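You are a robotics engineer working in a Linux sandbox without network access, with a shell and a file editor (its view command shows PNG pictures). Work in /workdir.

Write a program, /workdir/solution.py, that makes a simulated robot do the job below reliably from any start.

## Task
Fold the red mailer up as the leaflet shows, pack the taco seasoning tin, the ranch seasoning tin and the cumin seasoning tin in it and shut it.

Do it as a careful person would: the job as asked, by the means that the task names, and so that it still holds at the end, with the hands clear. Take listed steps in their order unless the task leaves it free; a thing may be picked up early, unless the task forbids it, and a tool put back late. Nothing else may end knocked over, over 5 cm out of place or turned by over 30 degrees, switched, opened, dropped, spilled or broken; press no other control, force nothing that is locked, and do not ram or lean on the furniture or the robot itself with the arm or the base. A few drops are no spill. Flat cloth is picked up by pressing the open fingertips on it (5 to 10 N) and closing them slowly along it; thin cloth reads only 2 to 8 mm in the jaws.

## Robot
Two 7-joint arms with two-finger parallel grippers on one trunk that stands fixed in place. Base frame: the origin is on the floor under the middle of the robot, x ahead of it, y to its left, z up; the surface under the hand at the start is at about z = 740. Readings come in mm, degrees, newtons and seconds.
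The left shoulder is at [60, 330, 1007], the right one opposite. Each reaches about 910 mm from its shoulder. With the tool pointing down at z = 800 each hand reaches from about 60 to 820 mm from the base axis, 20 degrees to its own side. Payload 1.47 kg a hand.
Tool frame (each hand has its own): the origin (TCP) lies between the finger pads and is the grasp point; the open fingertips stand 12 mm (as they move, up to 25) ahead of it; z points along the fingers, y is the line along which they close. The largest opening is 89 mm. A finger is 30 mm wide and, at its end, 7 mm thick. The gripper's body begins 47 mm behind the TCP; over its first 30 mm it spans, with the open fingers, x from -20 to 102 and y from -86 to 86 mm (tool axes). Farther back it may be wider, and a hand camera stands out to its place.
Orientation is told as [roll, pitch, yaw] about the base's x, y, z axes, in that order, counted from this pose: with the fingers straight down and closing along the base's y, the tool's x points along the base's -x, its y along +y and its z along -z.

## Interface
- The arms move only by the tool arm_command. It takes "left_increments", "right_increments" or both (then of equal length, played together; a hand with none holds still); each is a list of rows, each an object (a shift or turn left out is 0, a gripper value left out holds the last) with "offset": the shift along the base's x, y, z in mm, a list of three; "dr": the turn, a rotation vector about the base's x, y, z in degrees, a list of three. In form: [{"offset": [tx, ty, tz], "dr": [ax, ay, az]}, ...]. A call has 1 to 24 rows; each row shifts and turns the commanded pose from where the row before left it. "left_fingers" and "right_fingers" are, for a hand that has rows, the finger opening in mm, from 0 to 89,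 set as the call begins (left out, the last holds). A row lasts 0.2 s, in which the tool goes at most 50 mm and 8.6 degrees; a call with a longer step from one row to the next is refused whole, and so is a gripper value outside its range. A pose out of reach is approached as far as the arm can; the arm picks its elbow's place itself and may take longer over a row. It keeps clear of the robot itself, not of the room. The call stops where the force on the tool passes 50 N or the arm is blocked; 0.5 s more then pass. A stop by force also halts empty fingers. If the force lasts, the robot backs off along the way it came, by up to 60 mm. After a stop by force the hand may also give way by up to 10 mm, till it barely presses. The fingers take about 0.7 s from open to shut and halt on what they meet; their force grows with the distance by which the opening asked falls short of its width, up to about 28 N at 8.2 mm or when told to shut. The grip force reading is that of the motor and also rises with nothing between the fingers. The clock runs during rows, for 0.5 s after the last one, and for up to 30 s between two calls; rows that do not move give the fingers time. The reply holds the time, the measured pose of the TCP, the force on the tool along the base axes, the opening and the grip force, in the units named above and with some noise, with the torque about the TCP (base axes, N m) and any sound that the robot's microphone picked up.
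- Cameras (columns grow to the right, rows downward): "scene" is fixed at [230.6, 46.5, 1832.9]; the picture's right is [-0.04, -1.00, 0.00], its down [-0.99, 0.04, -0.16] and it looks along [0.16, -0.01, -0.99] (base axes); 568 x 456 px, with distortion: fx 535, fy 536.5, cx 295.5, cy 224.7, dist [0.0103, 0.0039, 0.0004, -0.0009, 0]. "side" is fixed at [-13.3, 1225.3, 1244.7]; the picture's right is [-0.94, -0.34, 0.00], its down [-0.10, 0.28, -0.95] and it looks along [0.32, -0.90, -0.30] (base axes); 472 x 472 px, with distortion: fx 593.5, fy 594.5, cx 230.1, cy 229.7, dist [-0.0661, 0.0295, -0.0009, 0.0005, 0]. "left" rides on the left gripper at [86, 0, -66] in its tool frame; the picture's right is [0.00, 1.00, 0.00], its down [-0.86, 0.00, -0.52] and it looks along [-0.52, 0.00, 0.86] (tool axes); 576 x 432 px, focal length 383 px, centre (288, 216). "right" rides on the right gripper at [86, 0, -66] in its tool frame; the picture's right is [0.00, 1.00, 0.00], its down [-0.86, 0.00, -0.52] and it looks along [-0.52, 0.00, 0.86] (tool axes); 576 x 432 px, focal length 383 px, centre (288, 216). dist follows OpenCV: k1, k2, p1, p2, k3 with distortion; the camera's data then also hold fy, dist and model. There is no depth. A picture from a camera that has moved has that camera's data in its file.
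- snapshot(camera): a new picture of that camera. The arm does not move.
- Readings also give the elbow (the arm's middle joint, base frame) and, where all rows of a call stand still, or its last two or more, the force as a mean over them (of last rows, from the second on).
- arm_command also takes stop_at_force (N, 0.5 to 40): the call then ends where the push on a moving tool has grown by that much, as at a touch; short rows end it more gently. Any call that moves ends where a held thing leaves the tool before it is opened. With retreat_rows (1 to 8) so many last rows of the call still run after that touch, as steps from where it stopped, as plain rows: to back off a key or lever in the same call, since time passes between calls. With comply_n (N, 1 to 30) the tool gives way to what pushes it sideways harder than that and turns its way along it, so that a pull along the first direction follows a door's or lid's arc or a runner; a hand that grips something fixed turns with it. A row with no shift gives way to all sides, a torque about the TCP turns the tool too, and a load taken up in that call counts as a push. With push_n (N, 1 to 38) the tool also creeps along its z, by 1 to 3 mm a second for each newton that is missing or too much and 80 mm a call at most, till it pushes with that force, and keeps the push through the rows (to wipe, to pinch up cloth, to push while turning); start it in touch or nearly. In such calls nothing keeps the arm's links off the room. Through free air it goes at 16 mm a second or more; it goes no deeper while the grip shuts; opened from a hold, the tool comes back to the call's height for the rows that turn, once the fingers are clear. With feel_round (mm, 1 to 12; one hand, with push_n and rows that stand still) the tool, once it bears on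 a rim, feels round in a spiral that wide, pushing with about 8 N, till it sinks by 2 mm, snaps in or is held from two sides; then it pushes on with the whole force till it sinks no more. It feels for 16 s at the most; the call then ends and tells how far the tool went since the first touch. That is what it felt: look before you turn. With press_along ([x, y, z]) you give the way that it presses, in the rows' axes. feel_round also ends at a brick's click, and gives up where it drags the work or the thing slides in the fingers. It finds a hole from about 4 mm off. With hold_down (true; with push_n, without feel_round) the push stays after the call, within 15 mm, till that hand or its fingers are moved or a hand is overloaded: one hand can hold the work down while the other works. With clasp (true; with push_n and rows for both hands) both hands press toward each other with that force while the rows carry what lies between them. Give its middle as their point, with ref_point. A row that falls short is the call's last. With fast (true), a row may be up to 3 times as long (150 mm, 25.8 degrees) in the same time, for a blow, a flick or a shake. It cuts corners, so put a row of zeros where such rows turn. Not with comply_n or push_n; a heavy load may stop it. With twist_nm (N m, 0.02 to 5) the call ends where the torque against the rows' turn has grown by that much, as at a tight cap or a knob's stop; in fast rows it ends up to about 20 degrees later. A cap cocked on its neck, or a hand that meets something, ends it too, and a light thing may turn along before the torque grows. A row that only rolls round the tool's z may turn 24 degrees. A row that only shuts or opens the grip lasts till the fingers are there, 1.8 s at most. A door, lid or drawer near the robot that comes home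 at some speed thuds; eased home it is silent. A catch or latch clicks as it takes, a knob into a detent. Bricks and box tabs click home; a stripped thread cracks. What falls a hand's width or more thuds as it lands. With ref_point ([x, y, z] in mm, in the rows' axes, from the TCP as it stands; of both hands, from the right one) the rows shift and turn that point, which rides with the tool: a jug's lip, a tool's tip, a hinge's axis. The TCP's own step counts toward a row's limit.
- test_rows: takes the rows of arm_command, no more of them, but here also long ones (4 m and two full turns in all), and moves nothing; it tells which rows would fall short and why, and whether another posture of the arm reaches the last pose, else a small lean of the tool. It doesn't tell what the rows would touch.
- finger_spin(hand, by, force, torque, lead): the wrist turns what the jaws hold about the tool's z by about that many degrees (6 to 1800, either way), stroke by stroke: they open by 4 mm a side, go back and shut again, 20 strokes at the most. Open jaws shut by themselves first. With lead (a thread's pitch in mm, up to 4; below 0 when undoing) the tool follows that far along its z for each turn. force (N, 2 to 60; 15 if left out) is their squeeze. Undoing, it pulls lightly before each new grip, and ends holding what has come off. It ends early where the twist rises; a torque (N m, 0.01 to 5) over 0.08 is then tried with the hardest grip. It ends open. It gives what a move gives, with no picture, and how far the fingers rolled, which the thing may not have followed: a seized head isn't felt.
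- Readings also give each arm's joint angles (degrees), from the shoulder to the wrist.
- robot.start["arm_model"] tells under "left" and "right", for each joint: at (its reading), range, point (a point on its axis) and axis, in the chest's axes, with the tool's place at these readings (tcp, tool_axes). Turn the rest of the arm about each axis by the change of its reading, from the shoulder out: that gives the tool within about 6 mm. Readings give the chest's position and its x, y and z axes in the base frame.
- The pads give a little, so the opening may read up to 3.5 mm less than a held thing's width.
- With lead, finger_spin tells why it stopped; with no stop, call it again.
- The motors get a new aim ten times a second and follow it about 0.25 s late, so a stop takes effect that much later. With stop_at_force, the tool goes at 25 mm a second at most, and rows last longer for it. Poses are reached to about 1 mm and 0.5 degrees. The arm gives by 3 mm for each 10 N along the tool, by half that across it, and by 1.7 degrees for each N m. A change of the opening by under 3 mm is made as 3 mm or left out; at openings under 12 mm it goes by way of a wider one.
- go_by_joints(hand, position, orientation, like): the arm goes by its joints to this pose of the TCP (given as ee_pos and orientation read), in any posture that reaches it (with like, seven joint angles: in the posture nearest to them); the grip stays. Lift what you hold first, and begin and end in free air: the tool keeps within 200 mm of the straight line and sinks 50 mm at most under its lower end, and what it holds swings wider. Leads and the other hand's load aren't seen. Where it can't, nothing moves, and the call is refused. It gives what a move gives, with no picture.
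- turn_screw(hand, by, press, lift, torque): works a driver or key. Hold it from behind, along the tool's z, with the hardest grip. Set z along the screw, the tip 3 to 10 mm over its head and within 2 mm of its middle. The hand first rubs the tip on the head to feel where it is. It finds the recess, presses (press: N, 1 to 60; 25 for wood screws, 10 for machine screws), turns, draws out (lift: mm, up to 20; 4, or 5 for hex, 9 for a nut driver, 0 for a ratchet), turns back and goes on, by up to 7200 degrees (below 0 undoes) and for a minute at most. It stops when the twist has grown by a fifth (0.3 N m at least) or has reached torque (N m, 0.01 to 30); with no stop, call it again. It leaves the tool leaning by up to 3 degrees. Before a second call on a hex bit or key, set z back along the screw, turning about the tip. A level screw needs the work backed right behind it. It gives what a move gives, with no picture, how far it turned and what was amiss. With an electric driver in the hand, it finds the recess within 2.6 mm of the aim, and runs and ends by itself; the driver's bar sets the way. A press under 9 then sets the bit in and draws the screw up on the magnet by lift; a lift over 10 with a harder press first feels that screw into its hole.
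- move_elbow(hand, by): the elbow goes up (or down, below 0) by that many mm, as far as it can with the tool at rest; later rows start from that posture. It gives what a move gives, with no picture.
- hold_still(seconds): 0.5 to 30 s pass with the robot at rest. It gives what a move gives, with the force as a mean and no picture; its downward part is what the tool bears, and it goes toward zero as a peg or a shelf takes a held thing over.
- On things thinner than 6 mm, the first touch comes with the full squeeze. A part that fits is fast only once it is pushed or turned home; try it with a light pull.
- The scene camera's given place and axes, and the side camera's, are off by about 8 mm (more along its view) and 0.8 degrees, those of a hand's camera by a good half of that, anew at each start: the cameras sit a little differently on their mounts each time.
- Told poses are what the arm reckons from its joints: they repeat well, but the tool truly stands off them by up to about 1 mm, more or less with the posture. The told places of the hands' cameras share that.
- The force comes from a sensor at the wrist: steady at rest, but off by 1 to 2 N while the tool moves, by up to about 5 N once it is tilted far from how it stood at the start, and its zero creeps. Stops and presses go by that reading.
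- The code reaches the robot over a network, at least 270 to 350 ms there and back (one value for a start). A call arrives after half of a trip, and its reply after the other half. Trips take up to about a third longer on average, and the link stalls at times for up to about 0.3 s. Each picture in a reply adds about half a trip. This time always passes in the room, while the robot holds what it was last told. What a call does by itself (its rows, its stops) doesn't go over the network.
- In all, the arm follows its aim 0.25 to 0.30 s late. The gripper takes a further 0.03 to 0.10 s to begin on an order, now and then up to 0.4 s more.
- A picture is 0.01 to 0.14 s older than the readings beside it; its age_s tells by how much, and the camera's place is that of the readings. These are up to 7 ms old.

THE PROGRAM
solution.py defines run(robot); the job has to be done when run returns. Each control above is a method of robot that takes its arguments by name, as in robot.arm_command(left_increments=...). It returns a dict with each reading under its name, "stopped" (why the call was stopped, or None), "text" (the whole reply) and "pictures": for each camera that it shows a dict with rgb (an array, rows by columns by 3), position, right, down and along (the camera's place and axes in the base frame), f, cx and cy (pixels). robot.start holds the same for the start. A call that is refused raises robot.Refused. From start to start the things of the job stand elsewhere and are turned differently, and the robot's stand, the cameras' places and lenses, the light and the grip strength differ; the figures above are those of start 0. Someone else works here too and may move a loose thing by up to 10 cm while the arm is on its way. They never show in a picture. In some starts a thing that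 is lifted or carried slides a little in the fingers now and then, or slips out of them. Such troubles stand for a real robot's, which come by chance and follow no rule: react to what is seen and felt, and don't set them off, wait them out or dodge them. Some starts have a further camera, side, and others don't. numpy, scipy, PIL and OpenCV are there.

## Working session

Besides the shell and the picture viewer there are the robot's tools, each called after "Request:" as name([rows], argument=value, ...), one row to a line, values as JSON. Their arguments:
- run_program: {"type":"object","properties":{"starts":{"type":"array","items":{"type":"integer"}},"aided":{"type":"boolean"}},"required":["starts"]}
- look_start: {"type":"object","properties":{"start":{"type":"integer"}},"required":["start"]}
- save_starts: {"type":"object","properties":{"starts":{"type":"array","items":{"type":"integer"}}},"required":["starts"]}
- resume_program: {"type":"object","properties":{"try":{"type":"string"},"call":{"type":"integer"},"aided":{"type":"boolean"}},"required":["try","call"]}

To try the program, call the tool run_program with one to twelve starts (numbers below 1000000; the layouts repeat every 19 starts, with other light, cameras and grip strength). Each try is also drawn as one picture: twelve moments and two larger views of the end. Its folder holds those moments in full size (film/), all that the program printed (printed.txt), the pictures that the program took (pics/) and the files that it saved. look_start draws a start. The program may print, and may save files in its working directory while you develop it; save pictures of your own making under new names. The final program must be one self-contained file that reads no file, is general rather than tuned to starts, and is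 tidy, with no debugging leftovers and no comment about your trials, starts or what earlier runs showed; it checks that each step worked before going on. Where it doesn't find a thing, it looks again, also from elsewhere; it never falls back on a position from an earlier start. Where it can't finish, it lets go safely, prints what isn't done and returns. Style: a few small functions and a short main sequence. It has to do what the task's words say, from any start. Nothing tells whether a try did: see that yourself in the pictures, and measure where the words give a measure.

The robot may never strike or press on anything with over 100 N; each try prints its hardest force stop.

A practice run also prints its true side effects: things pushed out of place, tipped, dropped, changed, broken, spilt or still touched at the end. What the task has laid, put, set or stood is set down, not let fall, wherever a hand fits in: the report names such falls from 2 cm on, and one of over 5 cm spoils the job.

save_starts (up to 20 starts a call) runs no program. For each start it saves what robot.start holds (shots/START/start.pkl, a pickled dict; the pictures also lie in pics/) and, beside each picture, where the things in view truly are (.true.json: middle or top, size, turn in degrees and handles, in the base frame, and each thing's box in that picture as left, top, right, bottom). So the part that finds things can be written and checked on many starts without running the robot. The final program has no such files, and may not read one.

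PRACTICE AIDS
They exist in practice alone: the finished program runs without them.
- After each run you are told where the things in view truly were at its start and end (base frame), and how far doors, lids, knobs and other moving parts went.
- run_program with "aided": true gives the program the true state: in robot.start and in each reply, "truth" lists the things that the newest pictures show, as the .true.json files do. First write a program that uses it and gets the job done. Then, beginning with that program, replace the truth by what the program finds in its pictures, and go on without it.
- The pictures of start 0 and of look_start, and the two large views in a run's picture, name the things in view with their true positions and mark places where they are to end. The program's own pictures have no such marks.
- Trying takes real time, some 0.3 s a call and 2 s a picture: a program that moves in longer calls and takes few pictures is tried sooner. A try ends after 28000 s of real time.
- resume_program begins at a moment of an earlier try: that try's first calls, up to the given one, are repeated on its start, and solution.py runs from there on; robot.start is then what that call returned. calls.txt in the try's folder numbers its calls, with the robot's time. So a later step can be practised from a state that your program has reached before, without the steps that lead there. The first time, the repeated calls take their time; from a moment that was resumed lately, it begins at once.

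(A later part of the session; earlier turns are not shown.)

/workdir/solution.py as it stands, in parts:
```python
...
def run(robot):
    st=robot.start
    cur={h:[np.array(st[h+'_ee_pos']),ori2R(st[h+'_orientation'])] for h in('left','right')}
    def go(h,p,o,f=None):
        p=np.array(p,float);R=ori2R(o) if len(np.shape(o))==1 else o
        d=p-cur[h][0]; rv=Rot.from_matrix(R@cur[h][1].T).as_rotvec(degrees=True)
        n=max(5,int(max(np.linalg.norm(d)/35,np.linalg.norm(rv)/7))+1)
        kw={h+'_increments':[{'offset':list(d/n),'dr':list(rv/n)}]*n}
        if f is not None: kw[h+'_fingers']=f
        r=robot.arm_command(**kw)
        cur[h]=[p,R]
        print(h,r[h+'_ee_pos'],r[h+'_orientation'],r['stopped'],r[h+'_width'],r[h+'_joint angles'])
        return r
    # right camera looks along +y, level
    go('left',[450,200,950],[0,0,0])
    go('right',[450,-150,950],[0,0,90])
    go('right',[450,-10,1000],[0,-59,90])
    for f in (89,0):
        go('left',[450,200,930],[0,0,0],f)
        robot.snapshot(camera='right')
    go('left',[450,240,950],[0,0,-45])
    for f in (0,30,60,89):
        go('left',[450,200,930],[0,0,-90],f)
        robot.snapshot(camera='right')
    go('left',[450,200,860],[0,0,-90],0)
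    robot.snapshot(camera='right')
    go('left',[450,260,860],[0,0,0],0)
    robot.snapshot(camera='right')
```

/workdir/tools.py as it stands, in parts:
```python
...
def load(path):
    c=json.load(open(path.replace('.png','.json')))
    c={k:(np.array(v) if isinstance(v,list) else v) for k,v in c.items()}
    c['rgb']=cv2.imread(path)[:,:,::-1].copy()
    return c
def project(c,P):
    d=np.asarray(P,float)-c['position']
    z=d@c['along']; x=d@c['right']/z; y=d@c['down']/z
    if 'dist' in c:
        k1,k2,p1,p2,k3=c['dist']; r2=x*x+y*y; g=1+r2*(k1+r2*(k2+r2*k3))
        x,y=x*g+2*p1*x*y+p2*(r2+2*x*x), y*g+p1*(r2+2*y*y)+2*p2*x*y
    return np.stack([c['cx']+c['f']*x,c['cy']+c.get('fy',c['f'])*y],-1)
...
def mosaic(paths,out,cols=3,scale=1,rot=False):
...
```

```bash
cd /workdir; python3 - <<'EOF'
s=open('solution.py').read()
s=s[:s.index('    # right camera')]+'''
    go('right',[450,-100,930],[0,0,0])
    go('left',[450,300,1000],[0,0,-90])
    go('left',[450,60,1000],[0,-59,-90])
    for f in (89,0):
        go('right',[450,-100,940],[0,0,0],f)
        robot.snapshot(camera='left')
    go('right',[450,-140,940],[0,0,-45])
    for f in (0,30,60,89):
        go('right',[450,-100,940],[0,0,-90],f)
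        robot.snapshot(camera='left')
    go('right',[450,-200,840],[0,0,-90],0)
    robot.snapshot(camera='left')
    go('right',[450,-200,840],[0,0,0],0)
    robot.snapshot(camera='left')
'''
open('solution.py','w').write(s)
EOF
```

```text
(no output)
```

Request:
run_program(starts=[0])

```text
start 0: the program ran to its end; ended at 32 s after 20 calls; force stops 0; side effects: none; picture: runs/005_start0/film.png
truly, at the start (base frame, mm): red mailer middle [348.0, 26.0, 741.0], turned -111.0 degrees; taco seasoning tin middle [397.0, 313.0, 757.0], turned -162.0 degrees; red mailer inside top [352.0, 25.0, 743.0], turned -111.0 degrees; ranch seasoning tin middle [399.0, 408.0, 757.0], turned 171.0 degrees; cumin seasoning tin middle [370.0, -227.0, 757.0], turned -20.0 degrees; red mailer back wall middle [435.0, -7.0, 741.0], turned to -0.0 degrees (shut 90.0, open 0.0); red mailer lid middle [521.0, -39.0, 741.0], turned to -0.0 degrees (shut 90.0, open 0.0); red mailer right lid wing middle [480.0, -148.0, 741.0], turned to 0.0 degrees (shut 90.0, open 0.0); red mailer right back ear middle [388.0, -125.0, 741.0], turned to 0.0 degrees (shut 90.0, open 0.0); red mailer tuck flap middle [603.0, -71.0, 741.0], turned to -0.0 degrees (shut 90.0, open 0.0); red mailer right outer wall middle [300.0, -100.0, 741.0], turned to 0.0 degrees (shut 90.0, open 0.0); red mailer left lid wing middle [563.0, 68.0, 741.0], turned to 0.0 degrees (shut 90.0, open 0.0); red mailer left back ear middle [479.0, 113.0, 741.0], turned to 0.0 degrees (shut 90.0, open 0.0); red mailer right wall top middle [288.0, -132.0, 741.0], turned to 0.0 degrees (shut 90.0, open 0.0); red mailer right inner wall middle [275.0, -164.0, 741.0], turned to 0.0 degrees (shut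 90.0, open 0.0); red mailer left outer wall middle [396.0, 153.0, 741.0], turned to 0.0 degrees (shut 90.0, open 0.0)
truly, at the end (base frame, mm): red mailer middle [348.0, 26.0, 741.0], turned -111.0 degrees; taco seasoning tin middle [397.0, 313.0, 757.0], turned -162.0 degrees; red mailer inside top [352.0, 25.0, 743.0], turned -111.0 degrees; ranch seasoning tin middle [399.0, 408.0, 757.0], turned 171.0 degrees; cumin seasoning tin middle [370.0, -227.0, 757.0], turned -20.0 degrees; red mailer right lid wing middle [480.0, -148.0, 741.0], turned to 0.0 degrees (shut 90.0, open 0.0); red mailer right back ear middle [388.0, -125.0, 741.0], turned to 0.0 degrees (shut 90.0, open 0.0); red mailer right wall top middle [288.0, -132.0, 741.0], turned to 0.0 degrees (shut 90.0, open 0.0); red mailer lid middle [521.0, -39.0, 741.0], turned to -0.0 degrees (shut 90.0, open 0.0); red mailer right inner wall middle [275.0, -164.0, 741.0], turned to 0.0 degrees (shut 90.0, open 0.0); red mailer right outer wall middle [300.0, -100.0, 741.0], turned to 0.0 degrees (shut 90.0, open 0.0); red mailer back wall middle [435.0, -7.0, 741.0], turned to -0.0 degrees (shut 90.0, open 0.0); red mailer tuck flap middle [603.0, -71.0, 741.0], turned to -0.0 degrees (shut 90.0, open 0.0); red mailer left back ear middle [479.0, 113.0, 741.0], turned to 0.0 degrees (shut 90.0, open 0.0); red mailer left outer wall middle [396.0, 153.0, 741.0], turned to 0.0 degrees (shut 90.0, open 0.0); red mailer left lid wing middle [563.0, 68.0, 741.0], turned to 0.0 degrees (shut 90.0, open 0.0)
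truly, parts that move: red mailer back wall turns from 90 (shut) to 0 (open) degrees: -0 at the start, -0 to -0 on the way, -0 at the end; red mailer lid turns from 90 (shut) to 0 (open) degrees: -0 at the start, -0 to -0 on the way, -0 at the end; red mailer right lid wing turns from 90 (shut) to 0 (open) degrees: 0 at the start, 0 to 0 on the way, 0 at the end; red mailer right back ear turns from 90 (shut) to 0 (open) degrees: 0 at the start, 0 to 0 on the way, 0 at the end; red mailer tuck flap turns from 90 (shut) to 0 (open) degrees: -0 at the start, -0 to -0 on the way, -0 at the end; red mailer right outer wall turns from 90 (shut) to 0 (open) degrees: 0 at the start, 0 to 0 on the way, 0 at the end; red mailer left lid wing turns from 90 (shut) to 0 (open) degrees: 0 at the start, 0 to 0 on the way, 0 at the end; red mailer left back ear turns from 90 (shut) to 0 (open) degrees: 0 at the start, 0 to 0 on the way, 0 at the end
right [450.1, -100.7, 929.8] [0.0, 0.0, 0.0] None 88.7 [27.2, -0.9, 3.2, 124.4, 0.1, 56.5, -149.7]
left [449.9, 300.7, 999.3] [-0.1, 0.0, -90.2] None 88.7 [-38.8, -21.1, 38.1, 127.9, 13.6, 69.6, 82.3]
left [449.9, 60.2, 999.9] [-0.2, -59.0, -89.7] None 88.7 [-22.4, -9.3, 33.9, 134.7, 74.3, 66.6, 60.0]
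right [449.7, -100.6, 939.9] [0.0, -0.1, 0.0] None 88.7 [27.2, -1.6, 3.2, 123.5, 0.1, 58.1, -149.7]
right [449.7, -100.5, 939.6] [0.0, 0.0, 0.0] None 0.0 [27.2, -1.6, 3.2, 123.5, 0.1, 58.1, -149.7]
right [449.5, -140.2, 940.0] [0.1, 0.0, -45.1] None 0.0 [23.7, -5.2, 2.3, 127.4, 0.3, 57.8, -109.1]
right [449.9, -100.5, 939.8] [0.0, -0.1, -89.9] None 0.0 [24.3, -1.5, 6.2, 123.3, 0.1, 58.3, -59.7]
right [449.7, -100.8, 939.7] [-0.1, -0.1, -89.8] None 29.9 [24.2, -1.5, 6.2, 123.3, 0.1, 58.3, -59.8]
right [449.7, -100.8, 939.7] [-0.1, -0.1, -89.8] None 60.0 [24.2, -1.5, 6.2, 123.3, 0.1, 58.3, -59.8]
right [449.9, -100.0, 939.7] [-0.1, -0.1, -89.8] None 88.7 [24.3, -1.4, 6.2, 123.2, 0.1, 58.3, -59.8]
right [449.8, -200.5, 839.9] [-0.2, -0.1, -90.0] None 0.0 [18.1, 0.7, 0.3, 139.3, -0.1, 40.3, -71.5]
right [449.8, -200.5, 840.1] [-0.1, -0.2, -0.2] None 0.0 [17.0, 0.4, 1.5, 139.6, -0.3, 39.8, -161.2]
```

```bash
cd /workdir; python3 -c "
from tools import *
import glob
p=sorted(glob.glob('runs/005_start0/pics/*left.png'))[1:]
print(p)
def view(path,tcp,hax,s=3,xr=(-110,110),zr=(-35,170),depth=0):
    c=load(path)
    h,z=np.meshgrid(np.arange(xr[0],xr[1],1/s),np.arange(zr[1],zr[0],-1/s))
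    P=np.array(tcp)+h[...,None]*np.array(hax)+z[...,None]*np.array([0,0,1])+np.array([0,depth,0])
    q=project(c,P).astype(np.float32)
    im=cv2.remap(c['rgb'],q[...,0],q[...,1],cv2.INTER_CUBIC)
    im=(255*(im/255.)**.55).astype(np.uint8)[:,:,::-1].copy()
    for u in range(-100,101,20):
        x=int((u-xr[0])*s)
        if 0<=x<im.shape[1]: im[::4,x]=(255,255,0); cv2.putText(im,str(u),(x+2,12),0,.4,(0,0,255),1)
    for v in range(-20,221,20):
        y=int((zr[1]-v)*s)
        if 0<=y<im.shape[0]: im[y,::4]=(255,255,0); cv2.putText(im,str(v),(2,y-2),0,.4,(0,0,255),1)
    return im
t=[449.7,-100.6,939.8]
a=[view(p[i],t,[1,0,0],s=3.5,xr=(-100,100),depth=15) for i in (2,5)]
cv2.imwrite('v/a.png',np.hstack(a))
a=[view(p[1],t,[1,0,0],s=3.5,xr=(-130,70),depth=7),view(p[4],t,[1,0,0],s=3.5,xr=(-100,100),depth=15)]
cv2.imwrite('v/b.png',np.hstack(a))
mosaic([p[0],p[6],p[7]],'v/c.png',3,.9)
"
```

```text
['runs/005_start0/pics/006_left.png', 'runs/005_start0/pics/009_left.png', 'runs/005_start0/pics/012_left.png', 'runs/005_start0/pics/015_left.png', 'runs/005_start0/pics/017_left.png', 'runs/005_start0/pics/020_left.png', 'runs/005_start0/pics/022_left.png', 'runs/005_start0/pics/025_left.png']
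```

View /workdir/v/a.png

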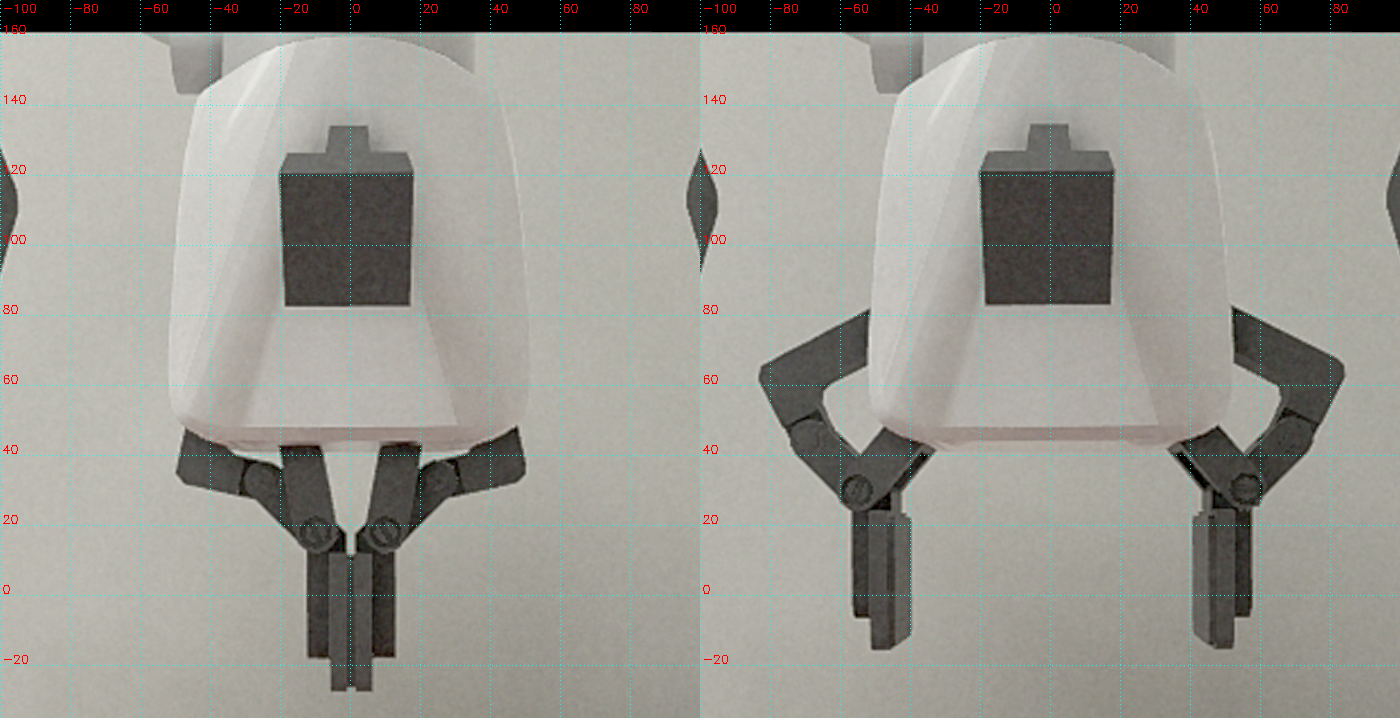

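View /workdir/v/b.png

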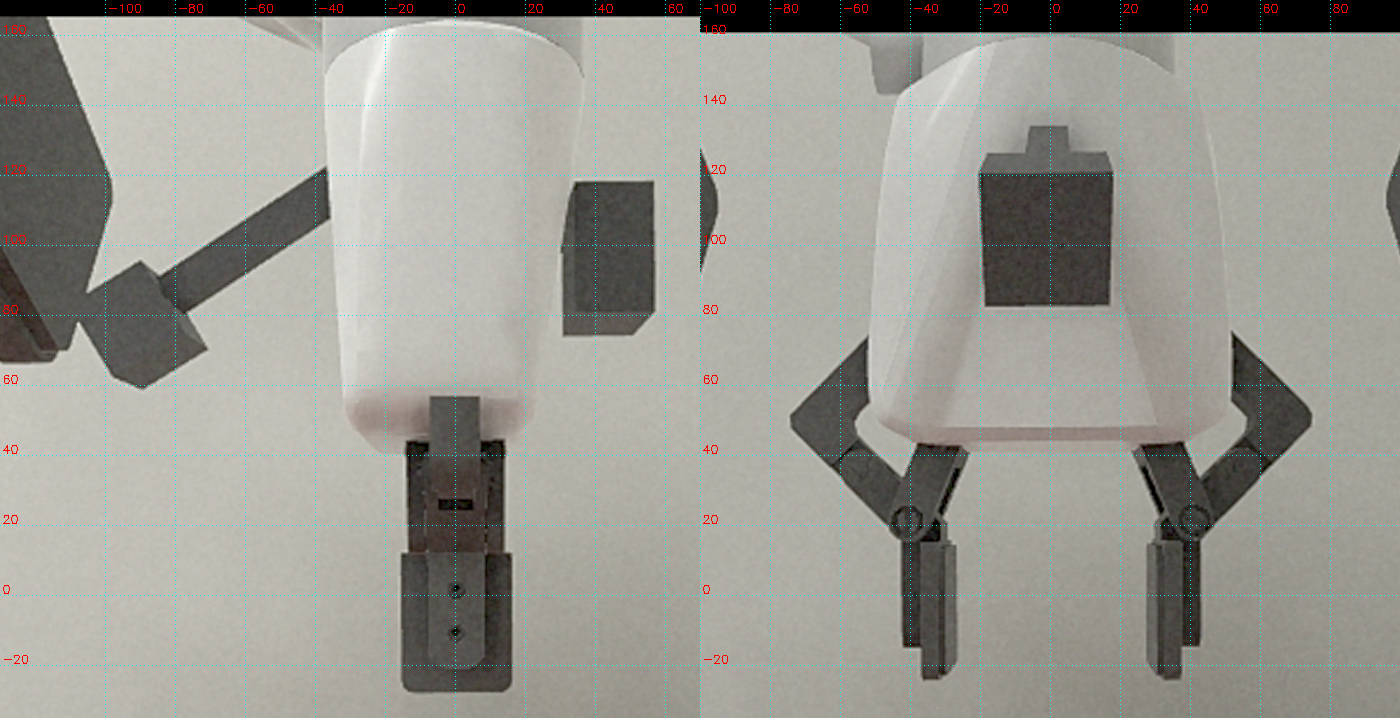

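View /workdir/v/c.png

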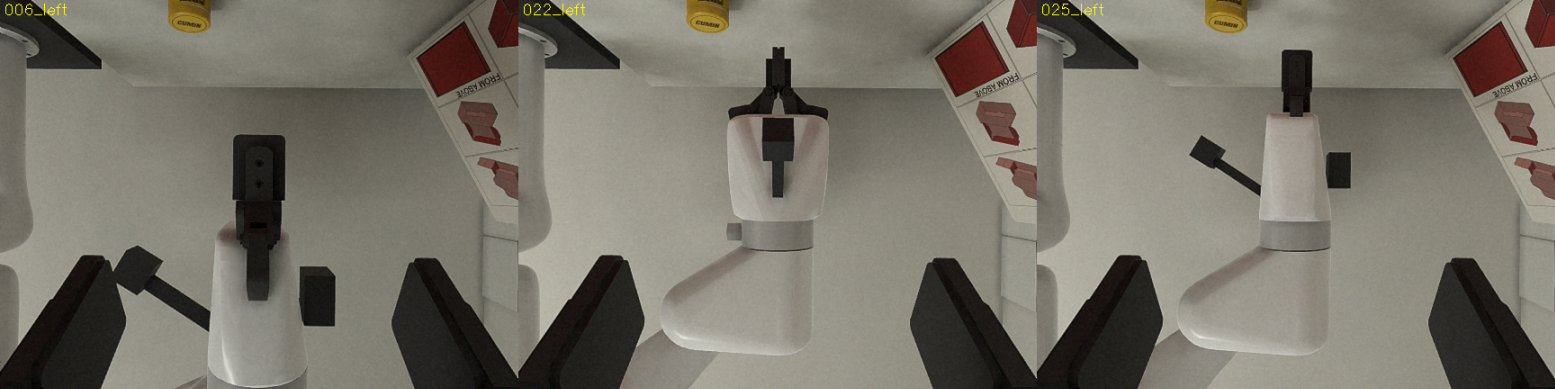

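```bash
cd /workdir
cat > lib.py <<'EOF'
import numpy as np
from scipy.spatial.transform import Rotation as Rot
DOWN = np.diag([-1.,1,-1])
def rot(axis,deg): 
    a=np.array(axis,float); return Rot.from_rotvec(a/np.linalg.norm(a)*deg,degrees=True).as_matrix()
def ori2R(o): return Rot.from_euler('xyz',o,degrees=True).as_matrix()@DOWN
def unit(v): v=np.array(v,float); return v/np.linalg.norm(v)
X,Y,Z=np.eye(3)
def tipz(w): return float(np.interp(w,[0,30,45,60,75,89],[25,24.6,23.2,21,17.4,12]))
SHORT={'back wall':'B','front wall':'F','lid':'Lid','tuck flap':'T','outer wall':'o','wall top':'t','inner wall':'i','back ear':'be','front ear':'fe','lid wing':'w'}
class Bot:
    def __init__(s,robot):
        s.r=robot; s.last=robot.start; s.cmd={}; s.w={}
        for h in('left','right'): s.sync(h); s.w[h]=s.last[h+'_width']
        s.o=np.array([0,0,740.]); s.B=np.eye(3); s.n=0
    def sync(s,h): s.cmd[h]=(np.array(s.last[h+'_ee_pos']),ori2R(s.last[h+'_orientation']))
    def truth(s): return {t['name']:t for t in s.last.get('truth',[])}
    def frame(s):
        m=s.truth()['red mailer']; s.o=np.array([*m['centre'][:2],740.]); s.B=rot(Z,m['yaw'])
    def pose(s,tip,yaw,lean=(0,0),w=0):
        """tip in box frame; yaw as base yaw when box yaw=-90; lean=(toward u, toward v) of the hand's body in degrees"""
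        R=rot(Z,yaw+90)@DOWN
        l=np.hypot(*lean)
        if l>0: R=rot([-lean[1],lean[0],0],l)@R
        R=s.B@R
        return s.o+s.B@np.array(tip,float)-R[:,2]*tipz(w),R
    def rows(s,path,mm,deg):
        """path: list of dict hand->(p,R)"""
        hands=sorted({h for q in path for h in q}); cur={h:s.cmd[h] for h in hands}; out={h:[] for h in hands}
        for q in path:
            d={}
            for h in hands:
                p,R=q.get(h,cur[h]); d[h]=(p-cur[h][0],Rot.from_matrix(R@cur[h][1].T).as_rotvec(degrees=True)); cur[h]=(p,R)
            n=max(1,int(np.ceil(max(max(np.linalg.norm(a)/mm,np.linalg.norm(b)/deg) for a,b in d.values())-1e-6)))
            for h in hands: out[h]+=[{'offset':[float(x) for x in d[h][0]/n],'dr':[float(x) for x in d[h][1]/n]}]*n
        return out,cur
    def move(s,path,mm=30,deg=7,fingers=None,tag='',**kw):
        out,cur=s.rows(path,mm,deg); n=len(next(iter(out.values())))
        for k in range(0,n,24):
            a={h+'_increments':out[h][k:k+24] for h in out}
            for h,f in (fingers or {}).items(): a[h+'_fingers']=f; s.w[h]=f
            s.last=s.r.arm_command(**a,**kw); s.n+=1
            if s.last['stopped']: break
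        s.cmd.update(cur)
        for h in out:
            e=np.linalg.norm(np.array(s.last[h+'_ee_pos'])-cur[h][0])
            if s.last['stopped'] or e>6 or 'push_n' in kw: s.sync(h)
            if e>6 and not s.last['stopped']: print('!! short',h,round(e,1),s.last['text'].split('\n')[-1][:200])
        if tag is not None: s.log(tag,list(out))
        return s.last
    def go(s,h,*poses,f=None,**kw): return s.move([{h:p} for p in poses],fingers=None if f is None else {h:f},**kw)
    def shift(s,h,d,**kw):
        p,R=s.cmd[h]; return s.go(h,(p+s.B@np.array(d,float),R),**kw)
    def tip(s,h):
        R=ori2R(s.last[h+'_orientation']); return s.B.T@(np.array(s.last[h+'_ee_pos'])+R[:,2]*tipz(s.last[h+'_width'])-s.o)
    def angles(s):
        o=[]
        for n,t in sorted(s.truth().items()):
            if 'now' in t and abs(t['now'])>.4:
                n=n[11:]; p=''
                for k in('left ','right '):
                    if n.startswith(k): p=k[0].upper(); n=n[len(k):]
                o.append(f"{p}{SHORT[n]}={t['now']:.0f}")
        m=s.truth().get('red mailer')
        if m: o.append('box%s/%.0f/t%s'%(np.round(s.B.T@(np.array(m['centre'])-s.o)).astype(int),m['yaw'],m['tilt']))
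        return ' '.join(o)
    def log(s,tag,hands=('left','right')):
        f=lambda v:'('+','.join('%.1f'%x for x in v)+')'
        print(s.n,tag,*[f"{h[0].upper()}{f(s.tip(h))}F{f(s.B.T@np.array(s.last[h+'_wrist_force']))}" for h in hands],s.angles(),('STOP '+str(s.last['stopped'])[:60]) if s.last['stopped'] else '')
    def snap(s,c):
        r=s.r.snapshot(camera=c); s.n+=1
        if 'truth' in r: s.last['truth']=r['truth']
        return r['pictures'][c]
    def wait(s,t,tag='wait'):
        s.last=s.r.hold_still(seconds=t); s.n+=1; s.log(tag)
L,R='left','right'
EOF
cat > e.py <<'EOF'
def run(robot):
    b=Bot(robot); b.frame()
    b.move([{L:b.pose((-150,0,150),-180),R:b.pose((255,0,150),-90)}],fingers={L:0,R:0},deg=7) if False else None
    b.move([{L:b.pose((-150,0,200),-90),R:b.pose((255,0,200),-90)}],fingers={L:0,R:0})
    b.move([{L:b.pose((-20,0,60),-180,(-15,0)),R:b.pose((255,0,60),-180)}])
    b.move([{L:b.pose((-20,0,12),-180,(-15,0)),R:b.pose((255,0,6),-180)}])
    b.snap('scene')
    b.shift(R,(0,0,-10),mm=.5,stop_at_force=3,tag='touch')
    print(b.last['text'])
    b.wait(1)
    z0=b.tip(R)[2]
    b.shift(R,(0,0,1),tag='up')
    b.shift(L,(0,0,-10),mm=.5,stop_at_force=3,tag='touchL')
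    b.shift(L,(0,0,-2),tag='pressL')
    b.shift(R,(-8,0,0),mm=4,tag='near')
    b.shift(R,(-8,0,0),mm=.4,stop_at_force=2.5,tag='edge')
    b.wait(1)
    b.snap('right')
    t=b.tip(R); u0=103.3; Lr=t[0]-6-u0
    for a in (2,5,10,15,20,30):
        c,s=np.cos(np.radians(a)),np.sin(np.radians(a))
        b.go(R,b.pose((u0+6+(Lr-.5)*c,0,t[2]+Lr*s*.9),-180),mm=2,tag=f'a{a}')
    b.snap('side')
    b.wait(1)
EOF
cat lib.py e.py > solution.py
```

```text
(no output)
```

Request:
run_program(starts=[14], aided=true)

```text
start 14: the program ran to its end; ended at 45 s after 21 calls; force stops 0; side effects: none; picture: runs/006_start14/film.png
truly, at the start (base frame, mm): red mailer middle [385.0, 10.0, 741.0], turned -88.0 degrees; taco seasoning tin middle [709.0, 197.0, 757.0], turned -174.0 degrees; red mailer inside top [389.0, 11.0, 743.0], turned -88.0 degrees; ranch seasoning tin middle [582.0, 234.0, 757.0], turned 3.0 degrees; cumin seasoning tin middle [635.0, -228.0, 757.0], turned 145.0 degrees; red mailer left inner wall middle [377.0, 214.0, 741.0], turned to 0.0 degrees (shut 90.0, open 0.0); red mailer left wall top middle [378.0, 180.0, 741.0], turned to 0.0 degrees (shut 90.0, open 0.0); red mailer left back ear middle [472.0, 141.0, 741.0], turned to 0.0 degrees (shut 90.0, open 0.0); red mailer left outer wall middle [380.0, 145.0, 741.0], turned to 0.0 degrees (shut 90.0, open 0.0); red mailer right wall top middle [392.0, -159.0, 741.0], turned to 0.0 degrees (shut 90.0, open 0.0); red mailer left lid wing middle [566.0, 133.0, 741.0], turned to 0.0 degrees (shut 90.0, open 0.0); red mailer right outer wall middle [391.0, -124.0, 741.0], turned to 0.0 degrees (shut 90.0, open 0.0); red mailer right back ear middle [482.0, -113.0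, 741.0], turned to 0.0 degrees (shut 90.0, open 0.0); red mailer right inner wall middle [394.0, -194.0, 741.0], turned to 0.0 degrees (shut 90.0, open 0.0); red mailer left front ear middle [288.0, 134.0, 741.0], turned to -0.0 degrees (shut 90.0, open 0.0); red mailer right front ear middle [299.0, -121.0, 741.0], turned to -0.0 degrees (shut 90.0, open 0.0)
truly, at the end (base frame, mm): red mailer middle [385.0, 10.0, 741.0], turned -88.0 degrees; taco seasoning tin middle [709.0, 197.0, 757.0], turned -174.0 degrees; red mailer inside top [389.0, 11.0, 743.0], turned -88.0 degrees; ranch seasoning tin middle [582.0, 234.0, 757.0], turned 3.0 degrees; cumin seasoning tin middle [635.0, -228.0, 757.0], turned 145.0 degrees; red mailer left outer wall middle [380.0, 145.0, 741.0], turned to 0.0 degrees (shut 90.0, open 0.0); red mailer left wall top middle [378.0, 180.0, 741.0], turned to 0.0 degrees (shut 90.0, open 0.0); red mailer left inner wall middle [377.0, 214.0, 741.0], turned to 0.0 degrees (shut 90.0, open 0.0); red mailer left front ear middle [288.0, 134.0, 741.0], turned to -0.0 degrees (shut 90.0, open 0.0); red mailer left back ear middle [472.0, 141.0, 741.0], turned to 0.0 degrees (shut 90.0, open 0.0); red mailer right inner wall middle [394.0, -194.0, 741.0], turned to 0.0 degrees (shut 90.0, open 0.0); red mailer right wall top middle [392.0, -159.0, 741.0], turned to 0.0 degrees (shut 90.0, open 0.0); red mailer right outer wall middle [391.0, -124.0, 741.0], turned to 0.0 degrees (shut 90.0, open 0.0); red mailer front wall middle [293.0, 7.0, 741.0], turned to 0.0 degrees (shut 90.0, open 0.0); red mailer back wall middle [478.0, 14.0, 741.0], turned to -0.0 degrees (shut 90.0, open 0.0); red mailer right front ear middle [299.0, -121.0, 741.0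], turned to -0.0 degrees (shut 90.0, open 0.0)
truly, parts that move: red mailer left inner wall turns from 90 (shut) to 0 (open) degrees: 0 at the start, 0 to 0 on the way, 0 at the end; red mailer left wall top turns from 90 (shut) to 0 (open) degrees: 0 at the start, 0 to 0 on the way, 0 at the end; red mailer left back ear turns from 90 (shut) to 0 (open) degrees: 0 at the start, 0 to 0 on the way, 0 at the end; red mailer left outer wall turns from 90 (shut) to 0 (open) degrees: 0 at the start, 0 to 0 on the way, 0 at the end; red mailer right wall top turns from 90 (shut) to 0 (open) degrees: 0 at the start, 0 to 0 on the way, 0 at the end; red mailer left lid wing turns from 90 (shut) to 0 (open) degrees: 0 at the start, 0 to 0 on the way, 0 at the end; red mailer right outer wall turns from 90 (shut) to 0 (open) degrees: 0 at the start, 0 to 0 on the way, 0 at the end; red mailer right back ear turns from 90 (shut) to 0 (open) degrees: 0 at the start, 0 to 0 on the way, 0 at the end
1  L(-150.7,0.6,200.1)F(-0.0,-0.1,-0.2) R(254.1,-0.1,199.7)F(-0.1,-0.1,-0.1) box[0 0 1]/-88/t0 
!! short left 181.8 chest axes: [[1.0, -0.0001, 0.0], [0.0001, 1.0, 0.0], [0.0, 0.0, 1.0]]
!! short right 128.8 chest axes: [[1.0, -0.0001, 0.0], [0.0001, 1.0, 0.0], [0.0, 0.0, 1.0]]
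2  L(-145.8,0.3,196.1)F(0.4,-0.0,-0.2) R(254.6,0.3,188.8)F(-0.2,0.0,0.6) box[0 0 1]/-88/t0 
!! short left 220.0 chest axes: [[1.0, 0.0, 0.0], [0.0, 1.0, 0.0], [0.0, 0.0, 1.0]]
!! short right 168.2 chest axes: [[1.0, 0.0, 0.0], [0.0, 1.0, 0.0], [0.0, 0.0, 1.0]]
3  L(-145.4,-0.1,196.2)F(0.2,-0.0,-0.1) R(254.6,-0.5,174.2)F(-0.1,0.1,0.3) box[0 0 1]/-88/t0 
5 touch R(255.0,-0.1,164.3)F(0.2,0.1,0.1) box[0 0 1]/-88/t0 
t: 11.1
left_ee_pos: [379.8, 155.4, 961.2]
left_orientation: [0.2, -0.3, -90.9]
left_wrist_force: [0.0, -0.1, -0.1]
left_ft_torque: [0.0, 0.0, 0.0]
left_width: 0.0
left_gripper_force: 20.3
left_joint angles: [154.4, -115.6, -38.2, 128.4, -80.0, 145.1, -175.5]
left_elbow: [328.9, 422.1, 918.1]
right_ee_pos: [393.8, -244.8, 929.3]
right_orientation: [0.0, -0.2, -101.0]
right_wrist_force: [0.1, -0.2, 0.1]
right_ft_torque: [0.03, 0.02, 0.0]
right_width: 0.0
right_gripper_force: 23.0
right_joint angles: [53.3, -27.2, -36.2, 144.4, -18.4, 59.6, -49.1]
right_elbow: [26.8, -426.1, 1287.1]
right joints allow a turn about the tool's z of: [240.0, -160.0]
chest position: [0.1, 0.0, 1007.1]
chest axes: [[1.0, 0.0, 0.0], [0.0, 1.0, 0.0], [0.0, 0.0, 1.0]]
6 wait L(-145.4,-0.0,196.2)F(0.1,0.1,-0.1) R(255.0,-0.1,164.4)F(0.1,-0.0,0.0) box[0 0 1]/-88/t0 
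7 up R(255.0,-0.1,165.4)F(0.0,0.0,0.2) box[0 0 1]/-88/t0 
8 touchL L(-145.5,-2.0,187.6)F(0.2,-0.1,-0.1) box[0 0 1]/-88/t0 
9 pressL L(-145.6,-3.1,186.5)F(0.1,0.1,0.2) box[0 0 1]/-88/t0 
10 near R(246.6,-0.3,165.3)F(-0.1,0.0,0.2) box[0 0 1]/-88/t0 
11 edge R(238.6,0.9,165.5)F(0.1,0.1,0.1) box[0 0 1]/-88/t0 
12 wait L(-145.5,-3.1,186.5)F(-0.0,-0.1,0.2) R(238.6,0.9,165.5)F(0.0,0.3,0.1) box[0 0 1]/-88/t0 
14 a2 R(237.6,0.5,170.1)F(0.0,0.2,0.0) box[0 0 1]/-88/t0 
15 a5 R(236.5,0.7,176.2)F(-0.1,-0.3,-0.1) box[0 0 1]/-88/t0 
16 a10 R(235.8,0.6,186.1)F(0.3,0.1,-0.1) box[0 0 1]/-88/t0 
17 a15 R(233.2,0.8,196.9)F(0.3,-0.2,-0.1) box[0 0 1]/-88/t0 
18 a20 R(229.8,0.5,206.1)F(0.2,-0.3,0.0) box[0 0 1]/-88/t0 
19 a30 R(219.7,1.5,225.0)F(0.2,-0.1,0.2) box[0 0 1]/-88/t0 
21 wait L(-145.5,-3.1,186.5)F(-0.2,-0.1,0.2) R(219.9,1.4,224.7)F(0.1,-0.2,0.0) box[0 0 1]/-88/t0
```

```bash
cd /workdir; cat $(ls -d runs/* | tail -1)/printed.txt | cut -c1-250
```

```text
1  L(-150.7,0.6,200.1)F(-0.0,-0.1,-0.2) R(254.1,-0.1,199.7)F(-0.1,-0.1,-0.1) box[0 0 1]/-88/t0 
!! short left 181.8 chest axes: [[1.0, -0.0001, 0.0], [0.0001, 1.0, 0.0], [0.0, 0.0, 1.0]]
!! short right 128.8 chest axes: [[1.0, -0.0001, 0.0], [0.0001, 1.0, 0.0], [0.0, 0.0, 1.0]]
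2  L(-145.8,0.3,196.1)F(0.4,-0.0,-0.2) R(254.6,0.3,188.8)F(-0.2,0.0,0.6) box[0 0 1]/-88/t0 
!! short left 220.0 chest axes: [[1.0, 0.0, 0.0], [0.0, 1.0, 0.0], [0.0, 0.0, 1.0]]
!! short right 168.2 chest axes: [[1.0, 0.0, 0.0], [0.0, 1.0, 0.0], [0.0, 0.0, 1.0]]
3  L(-145.4,-0.1,196.2)F(0.2,-0.0,-0.1) R(254.6,-0.5,174.2)F(-0.1,0.1,0.3) box[0 0 1]/-88/t0 
5 touch R(255.0,-0.1,164.3)F(0.2,0.1,0.1) box[0 0 1]/-88/t0 
t: 11.1
left_ee_pos: [379.8, 155.4, 961.2]
left_orientation: [0.2, -0.3, -90.9]
left_wrist_force: [0.0, -0.1, -0.1]
left_ft_torque: [0.0, 0.0, 0.0]
left_width: 0.0
left_gripper_force: 20.3
left_joint angles: [154.4, -115.6, -38.2, 128.4, -80.0, 145.1, -175.5]
left_elbow: [328.9, 422.1, 918.1]
right_ee_pos: [393.8, -244.8, 929.3]
right_orientation: [0.0, -0.2, -101.0]
right_wrist_force: [0.1, -0.2, 0.1]
right_ft_torque: [0.03, 0.02, 0.0]
right_width: 0.0
right_gripper_force: 23.0
right_joint angles: [53.3, -27.2, -36.2, 144.4, -18.4, 59.6, -49.1]
right_elbow: [26.8, -426.1, 1287.1]
right joints allow a turn about the tool's z of: [240.0, -160.0]
chest position: [0.1, 0.0, 1007.1]
chest axes: [[1.0, 0.0, 0.0], [0.0, 1.0, 0.0], [0.0, 0.0, 1.0]]
6 wait L(-145.4,-0.0,196.2)F(0.1,0.1,-0.1) R(255.0,-0.1,164.4)F(0.1,-0.0,0.0) box[0 0 1]/-88/t0 
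7 up R(255.0,-0.1,165.4)F(0.0,0.0,0.2) box[0 0 1]/-88/t0 
8 touchL L(-145.5,-2.0,187.6)F(0.2,-0.1,-0.1) box[0 0 1]/-88/t0 
9 pressL L(-145.6,-3.1,186.5)F(0.1,0.1,0.2) box[0 0 1]/-88/t0 
10 near R(246.6,-0.3,165.3)F(-0.1,0.0,0.2) box[0 0 1]/-88/t0 
11 edge R(238.6,0.9,165.5)F(0.1,0.1,0.1) box[0 0 1]/-88/t0 
12 wait L(-145.5,-3.1,186.5)F(-0.0,-0.1,0.2) R(238.6,0.9,165.5)F(0.0,0.3,0.1) box[0 0 1]/-88/t0 
14 a2 R(237.6,0.5,170.1)F(0.0,0.2,0.0) box[0 0 1]/-88/t0 
15 a5 R(236.5,0.7,176.2)F(-0.1,-0.3,-0.1) box[0 0 1]/-88/t0 
16 a10 R(235.8,0.6,186.1)F(0.3,0.1,-0.1) box[0 0 1]/-88/t0 
17 a15 R(233.2,0.8,196.9)F(0.3,-0.2,-0.1) box[0 0 1]/-88/t0 
18 a20 R(229.8,0.5,206.1)F(0.2,-0.3,0.0) box[0 0 1]/-88/t0 
19 a30 R(219.7,1.5,225.0)F(0.2,-0.1,0.2) box[0 0 1]/-88/t0 
21 wait L(-145.5,-3.1,186.5)F(-0.2,-0.1,0.2) R(219.9,1.4,224.7)F(0.1,-0.2,0.0) box[0 0 1]/-88/t0 
```

```bash
cd /workdir; ls -l --time-style=full-iso runs/*/ | grep -E "printed|runs" | cut -c1-100; python3 -c "
import pickle
for i in range(19):
    s=pickle.load(open(f'shots/{i}/start.pkl','rb'))
    print(i,[int(x) for x in s['left_joint angles']],[int(x) for x in s['right_joint angles']],[int(x) for x in s['left_orientation']],[int(x) for x in s['right_orientation']])
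"
cat > kin.py <<'EOF'
import numpy as np,pickle
from scipy.spatial.transform import Rotation as Rot
def rv(a,t):
    K=np.array([[0,-a[2],a[1]],[a[2],0,-a[0]],[-a[1],a[0],0]]); return np.eye(3)+np.sin(t)*K+(1-np.cos(t))*K@K
class Arm:
    def __init__(s,start,h):
        m=start['arm_model'][h]; s.h=h
        s.at=np.array(m['at']); s.rng=np.array(m['range']); s.c=np.array(start['chest position'])
        s.P=np.array(m['point'])+s.c; s.A=np.array(m['axis']); s.A/=np.linalg.norm(s.A,axis=1)[:,None]
        s.tcp=np.array(m['tcp'])+s.c; s.R=np.array(m['tool_axes']).T
    def fk(s,q):
        R=np.eye(3); t=np.zeros(3); P=[];A=[]
        for p,a,d in zip(s.P,s.A,np.radians(np.array(q)-s.at)):
            P.append(R@p+t); A.append(R@a)
            r=rv(a,d); t=t+R@(p-r@p); R=R@r
        return R@s.tcp+t,R@s.R,np.array(P),np.array(A)
    def ik(s,p,R,q0,pref=None,it=60):
        q=np.array(q0,float); pref=q.copy() if pref is None else np.array(pref,float)
        for k in range(it):
            p1,R1,P,A=s.fk(q)
            e=np.r_[(p-p1)/200,Rot.from_matrix(R@R1.T).as_rotvec()]
            J=np.vstack([np.cross(A,p1-P).T/200,A.T])
            Jp=J.T@np.linalg.inv(J@J.T+1e-4*np.eye(6))
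            g=np.radians(pref-q)*np.array([1,1,1,.2,.3,.2,0])
            dq=Jp@e+(np.eye(7)-Jp@J)@g*.3*(k<it-8)
            dq*=min(1,.3/np.abs(dq).max())
            q=np.clip(q+np.degrees(dq),s.rng[:,0],s.rng[:,1])
        return q,np.linalg.norm(e)*200
if __name__=='__main__':
    np.set_printoptions(precision=1,suppress=True)
    st=pickle.load(open('shots/0/start.pkl','rb'))
    for h in('left','right'):
        a=Arm(st,h); p,R,P,A=a.fk(np.zeros(7)); print(h,p,R.round(2).tolist()); print(P,A.round(2).tolist())
EOF
python3 kin.py
```

```text
runs/002_start0/:
-rw-r--r-- 1 agent agent  12419 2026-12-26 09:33:48.978481368 +0000 printed.txt
runs/003_start0/:
-rw-r--r-- 1 agent agent    706 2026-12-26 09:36:30.344985110 +0000 printed.txt
runs/004_start0/:
-rw-r--r-- 1 agent agent    1222 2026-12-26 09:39:11.592991911 +0000 printed.txt
runs/005_start0/:
-rw-r--r-- 1 agent agent   1209 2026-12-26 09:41:28.190235862 +0000 printed.txt
runs/006_start14/:
-rw-r--r-- 1 agent agent    2407 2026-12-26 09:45:39.847121901 +0000 printed.txt
0 [-62, -25, 46, 115, 18, 82, 158] [28, 0, 4, 112, 0, 66, -146] [0, 0, 0] [0, 0, 0]
1 [-66, -37, 45, 119, 25, 89, 151] [24, 3, 12, 103, 0, 72, -143] [0, 0, 0] [0, 0, 0]
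2 [82, -33, -46, 116, -23, 87, -137] [48, -16, -10, 116, -2, 79, -141] [0, 0, 0] [0, 0, 0]
3 [38, -14, -14, 126, -3, 67, -153] [76, -37, -44, 123, -25, 85, -138] [0, 0, 0] [0, 0, 0]
4 [38, -19, -14, 117, -4, 81, -154] [41, -7, -13, 121, -1, 66, -150] [0, 0, 0] [0, 0, 0]
5 [-67, -33, 43, 120, 22, 85, 148] [38, -6, 3, 108, 0, 78, -137] [0, 0, 0] [0, 0, 0]
6 [69, -28, -45, 120, -20, 80, -149] [83, -16, -51, 122, -13, 69, -142] [0, 0, 0] [0, 0, 0]
7 [73, 68, -115, 115, 58, 101, 129] [29, 2, 5, 112, 0, 65, -145] [0, 0, 0] [0, 0, 0]
8 [58, -35, -32, 123, -18, 87, -147] [29, -5, 0, 115, 0, 70, -150] [0, 0, 0] [0, 0, 0]
9 [39, -15, -13, 115, -3, 79, -153] [80, -30, -46, 117, -21, 85, -139] [0, 0, 0] [0, 0, 0]
10 [39, -14, -14, 123, -3, 70, -153] [88, -45, -54, 122, -35, 88, -135] [0, 0, 0] [0, 0, 0]
11 [-55, -15, 7, 120, 2, 74, 131] [83, -21, -51, 123, -17, 71, -140] [0, 0, 0] [0, 0, 0]
12 [37, -21, -14, 118, -5, 82, -155] [14, -2, -1, 116, 0, 65, -167] [0, 0, 0] [0, 0, 0]
13 [39, -13, -13, 119, -3, 73, -152] [83, -26, -48, 116, -20, 82, -139] [0, 0, 0] [0, 0, 0]
14 [75, -33, -55, 126, -27, 75, -146] [86, -20, -51, 114, -16, 79, -140] [0, 0, 0] [0, 0, 0]
15 [41, -11, -14, 113, -2, 77, -151] [64, -30, -47, 123, -21, 78, -153] [0, 0, 0] [0, 0, 0]
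16 [27, -4, 3, 110, 0, 74, -149] [100, -26, -85, 111, -27, 72, -155] [0, 0, 0] [0, 0, 0]
17 [37, -22, -16, 127, -6, 73, -155] [83, -19, -49, 117, -15, 76, -141] [0, 0, 0] [0, 0, 0]
18 [-23, 16, 42, 98, -11, 69, -158] [77, -30, -58, 129, -27, 69, -147] [0, 0, 0] [0, 0, 0]
left [ -41.   330.  1889.2] [[-1.0, 0.0, 0.0], [-0.0, -1.0, -0.0], [0.0, -0.0, 1.0]]
[[  60.1  330.  1007. ]
 [  60.1  330.  1007. ]
 [  60.1  330.  1300. ]
 [ 112.6  330.  1300. ]
 [  35.1  330.  1642.5]
 [  35.1  330.  1642.5]
 [ -41.   330.  1739.4]] [[0.0, 0.0, -1.0], [-0.0, 1.0, 0.0], [-0.0, -0.0, -1.0], [-0.0, 1.0, -0.0], [-0.0, -0.0, -1.0], [-0.0, 1.0, 0.0], [-0.0, 0.0, -1.0]]
right [ -40.8 -330.  1889.3] [[-1.0, -0.0, -0.0], [0.0, -1.0, 0.0], [-0.0, 0.0, 1.0]]
[[  60.1 -330.  1007. ]
 [  60.1 -330.  1007. ]
 [  60.1 -330.  1300. ]
 [ 112.6 -330.  1300. ]
 [  35.1 -330.  1642.4]
 [  35.1 -330.  1642.4]
 [ -40.9 -330.  1739.5]] [[0.0, 0.0, 1.0], [-0.0, 1.0, 0.0], [-0.0, 0.0, 1.0], [-0.0, 1.0, -0.0], [0.0, -0.0, 1.0], [0.0, 1.0, -0.0], [-0.0, 0.0, 1.0]]
```

```bash
cd /workdir; python3 - <<'EOF'
s=open('lib.py').read()
s=s.replace("class Bot:",'''import time
JP=np.array([[0,0,0],[0,0,0],[0,0,293],[52.5,0,293],[-25,0,635.5],[-25,0,635.5],[-101,0,732.5],[-101,0,882.3]],float)
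JR=np.array([[-175,175],[-116,118],[-175,175],[-3,181],[-175,175],[-95,178],[-175,175]],float)
SIDE={'right':1,'left':-1}
def fk(h,q):
    R=np.eye(3); t=np.array([60,-330.*SIDE[h],1007]); P=[];A=[]
    for i,d in enumerate(np.radians(q)):
        c,sn=np.cos(d),np.sin(d)
        if i%2: a=Y; r=np.array([[c,0,sn],[0,1,0],[-sn,0,c]])
        else: a=Z*SIDE[h]; sn*=SIDE[h]; r=np.array([[c,-sn,0],[sn,c,0],[0,0,1]])
        P.append(R@JP[i]+t); A.append(R@a); t=t+R@(JP[i]-r@JP[i]); R=R@r
    return R@JP[7]+t,R@np.diag([-1.,-1,1]),np.array(P),np.array(A)
def ik(h,p,R,q0=None,it=50):
    if q0 is None:
        az=np.degrees(np.arctan2(p[1]+330*SIDE[h],p[0]-60))*SIDE[h]
        best=None
        for j7 in(-120,0,120):
            q,e=ik(h,p,R,[az,0,0,115,0,65,j7],it)
            if best is None or e<best[1]-.1: best=(q,e)
        return best
    q=np.array(q0,float); pref=q.copy()
    for k in range(it):
        p1,R1,P,A=fk(h,q)
        e=np.r_[(p-p1)/200,Rot.from_matrix(R@R1.T).as_rotvec()]
        J=np.vstack([np.cross(A,p1-P).T/200,A.T]); Jp=J.T@np.linalg.inv(J@J.T+1e-4*np.eye(6))
        g=np.radians(pref-q)*np.array([.3,.3,1,.1,.1,.1,0])
        dq=Jp@e+(np.eye(7)-Jp@J)@g*.5*(k<it-8)
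        dq*=min(1,.3/max(1e-9,np.abs(dq).max()))
        q=np.clip(q+np.degrees(dq),JR[:,0],JR[:,1])
    return q,np.linalg.norm(e)*200
def R2ori(R): return [float(x) for x in Rot.from_matrix(R@DOWN).as_euler('xyz',degrees=True)]
class Bot:''')
s=s.replace("    def snap(s,c):",'''    def joints(s,h,pose,tag='joints'):
        q,e=ik(h,*pose)
        s.last=s.r.go_by_joints(hand=h,position=[float(x) for x in pose[0]],orientation=R2ori(pose[1]),like=[float(x) for x in q]); s.n+=1
        s.sync(h); print(np.round(q),round(e,1),s.last[h+'_joint angles']); s.log(tag,[h])
    def snap(s,c):''')
s=s.replace("print(s.n,tag,","print(s.n,'%.0fs/%.0f'%(s.last['t'],time.time()-s.t0),tag,").replace("s.n=0","s.n=0; s.t0=time.time()")
s=s.replace("print('!! short',h,round(e,1),s.last['text'].split('\\n')[-1][:200])","print('!! short',h,round(e,1),s.last[h+'_joint angles'],s.last['text'][:200].split('\\n')[0]); raise SystemExit")
open('lib.py','w').write(s)
EOF
cat > e.py <<'EOF'
def run(robot):
    b=Bot(robot); b.frame()
    b.joints(L,b.pose((-200,0,230),180,w=89))
    b.joints(R,b.pose((150,-100,230),-270,w=89))
    b.move([{L:b.pose((-70,10,12),180,(-20,0)),R:b.pose((40,-140,6),-270)}],fingers={L:0,R:0})
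    b.shift(R,(0,0,-10),mm=.6,stop_at_force=3,tag='touch')
    b.shift(L,(0,0,-12),mm=.6,stop_at_force=3,tag='touchL')
    b.shift(L,(0,0,-2),tag='pressL')
    b.shift(R,(0,0,1),(0,5,0),tag='up') if False else b.shift(R,(0,5,1),tag='up')
    b.shift(R,(0,9,0),mm=.4,stop_at_force=2.5,tag='edge')
    b.snap('left')
    t=b.tip(R); v0=-61.5; Lr=v0-(t[1]+6)
    def at(a,dr=0):
        c,s=np.cos(np.radians(a)),np.sin(np.radians(a))
        return b.pose((40,v0-6-(Lr-.5+dr)*c,t[2]+Lr*s*.9),-270)
    for a in (3,8,15,25,40):
        b.go(R,at(a),mm=2,tag=f'a{a}')
    b.snap('left')
    b.wait(1)
EOF
cat lib.py e.py > solution.py; python3 -c "
from lib import *
import pickle
s=pickle.load(open('shots/14/start.pkl','rb'))
for h in(L,R): print(fk(h,s[h+'_joint angles'])[:2],s[h+'_ee_pos'])
"
```

```text
(array([ 444.12735036,  268.41598274, 1003.00525906]), array([[-9.99998189e-01, -1.89102649e-03,  2.14555923e-04],
       [-1.89080851e-03,  9.99997701e-01,  1.01167393e-03],
       [-2.16468532e-04,  1.01126641e-03, -9.99999465e-01]])) [444.1, 268.3, 1002.8]
(array([ 438.11143061, -149.43705355, 1056.0962945 ]), array([[-0.99999054, -0.00237228,  0.00364597],
       [-0.0023839 ,  0.99999208, -0.00318633],
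       [-0.00363839, -0.00319499, -0.99998828]])) [438.1, -149.4, 1055.8]
```

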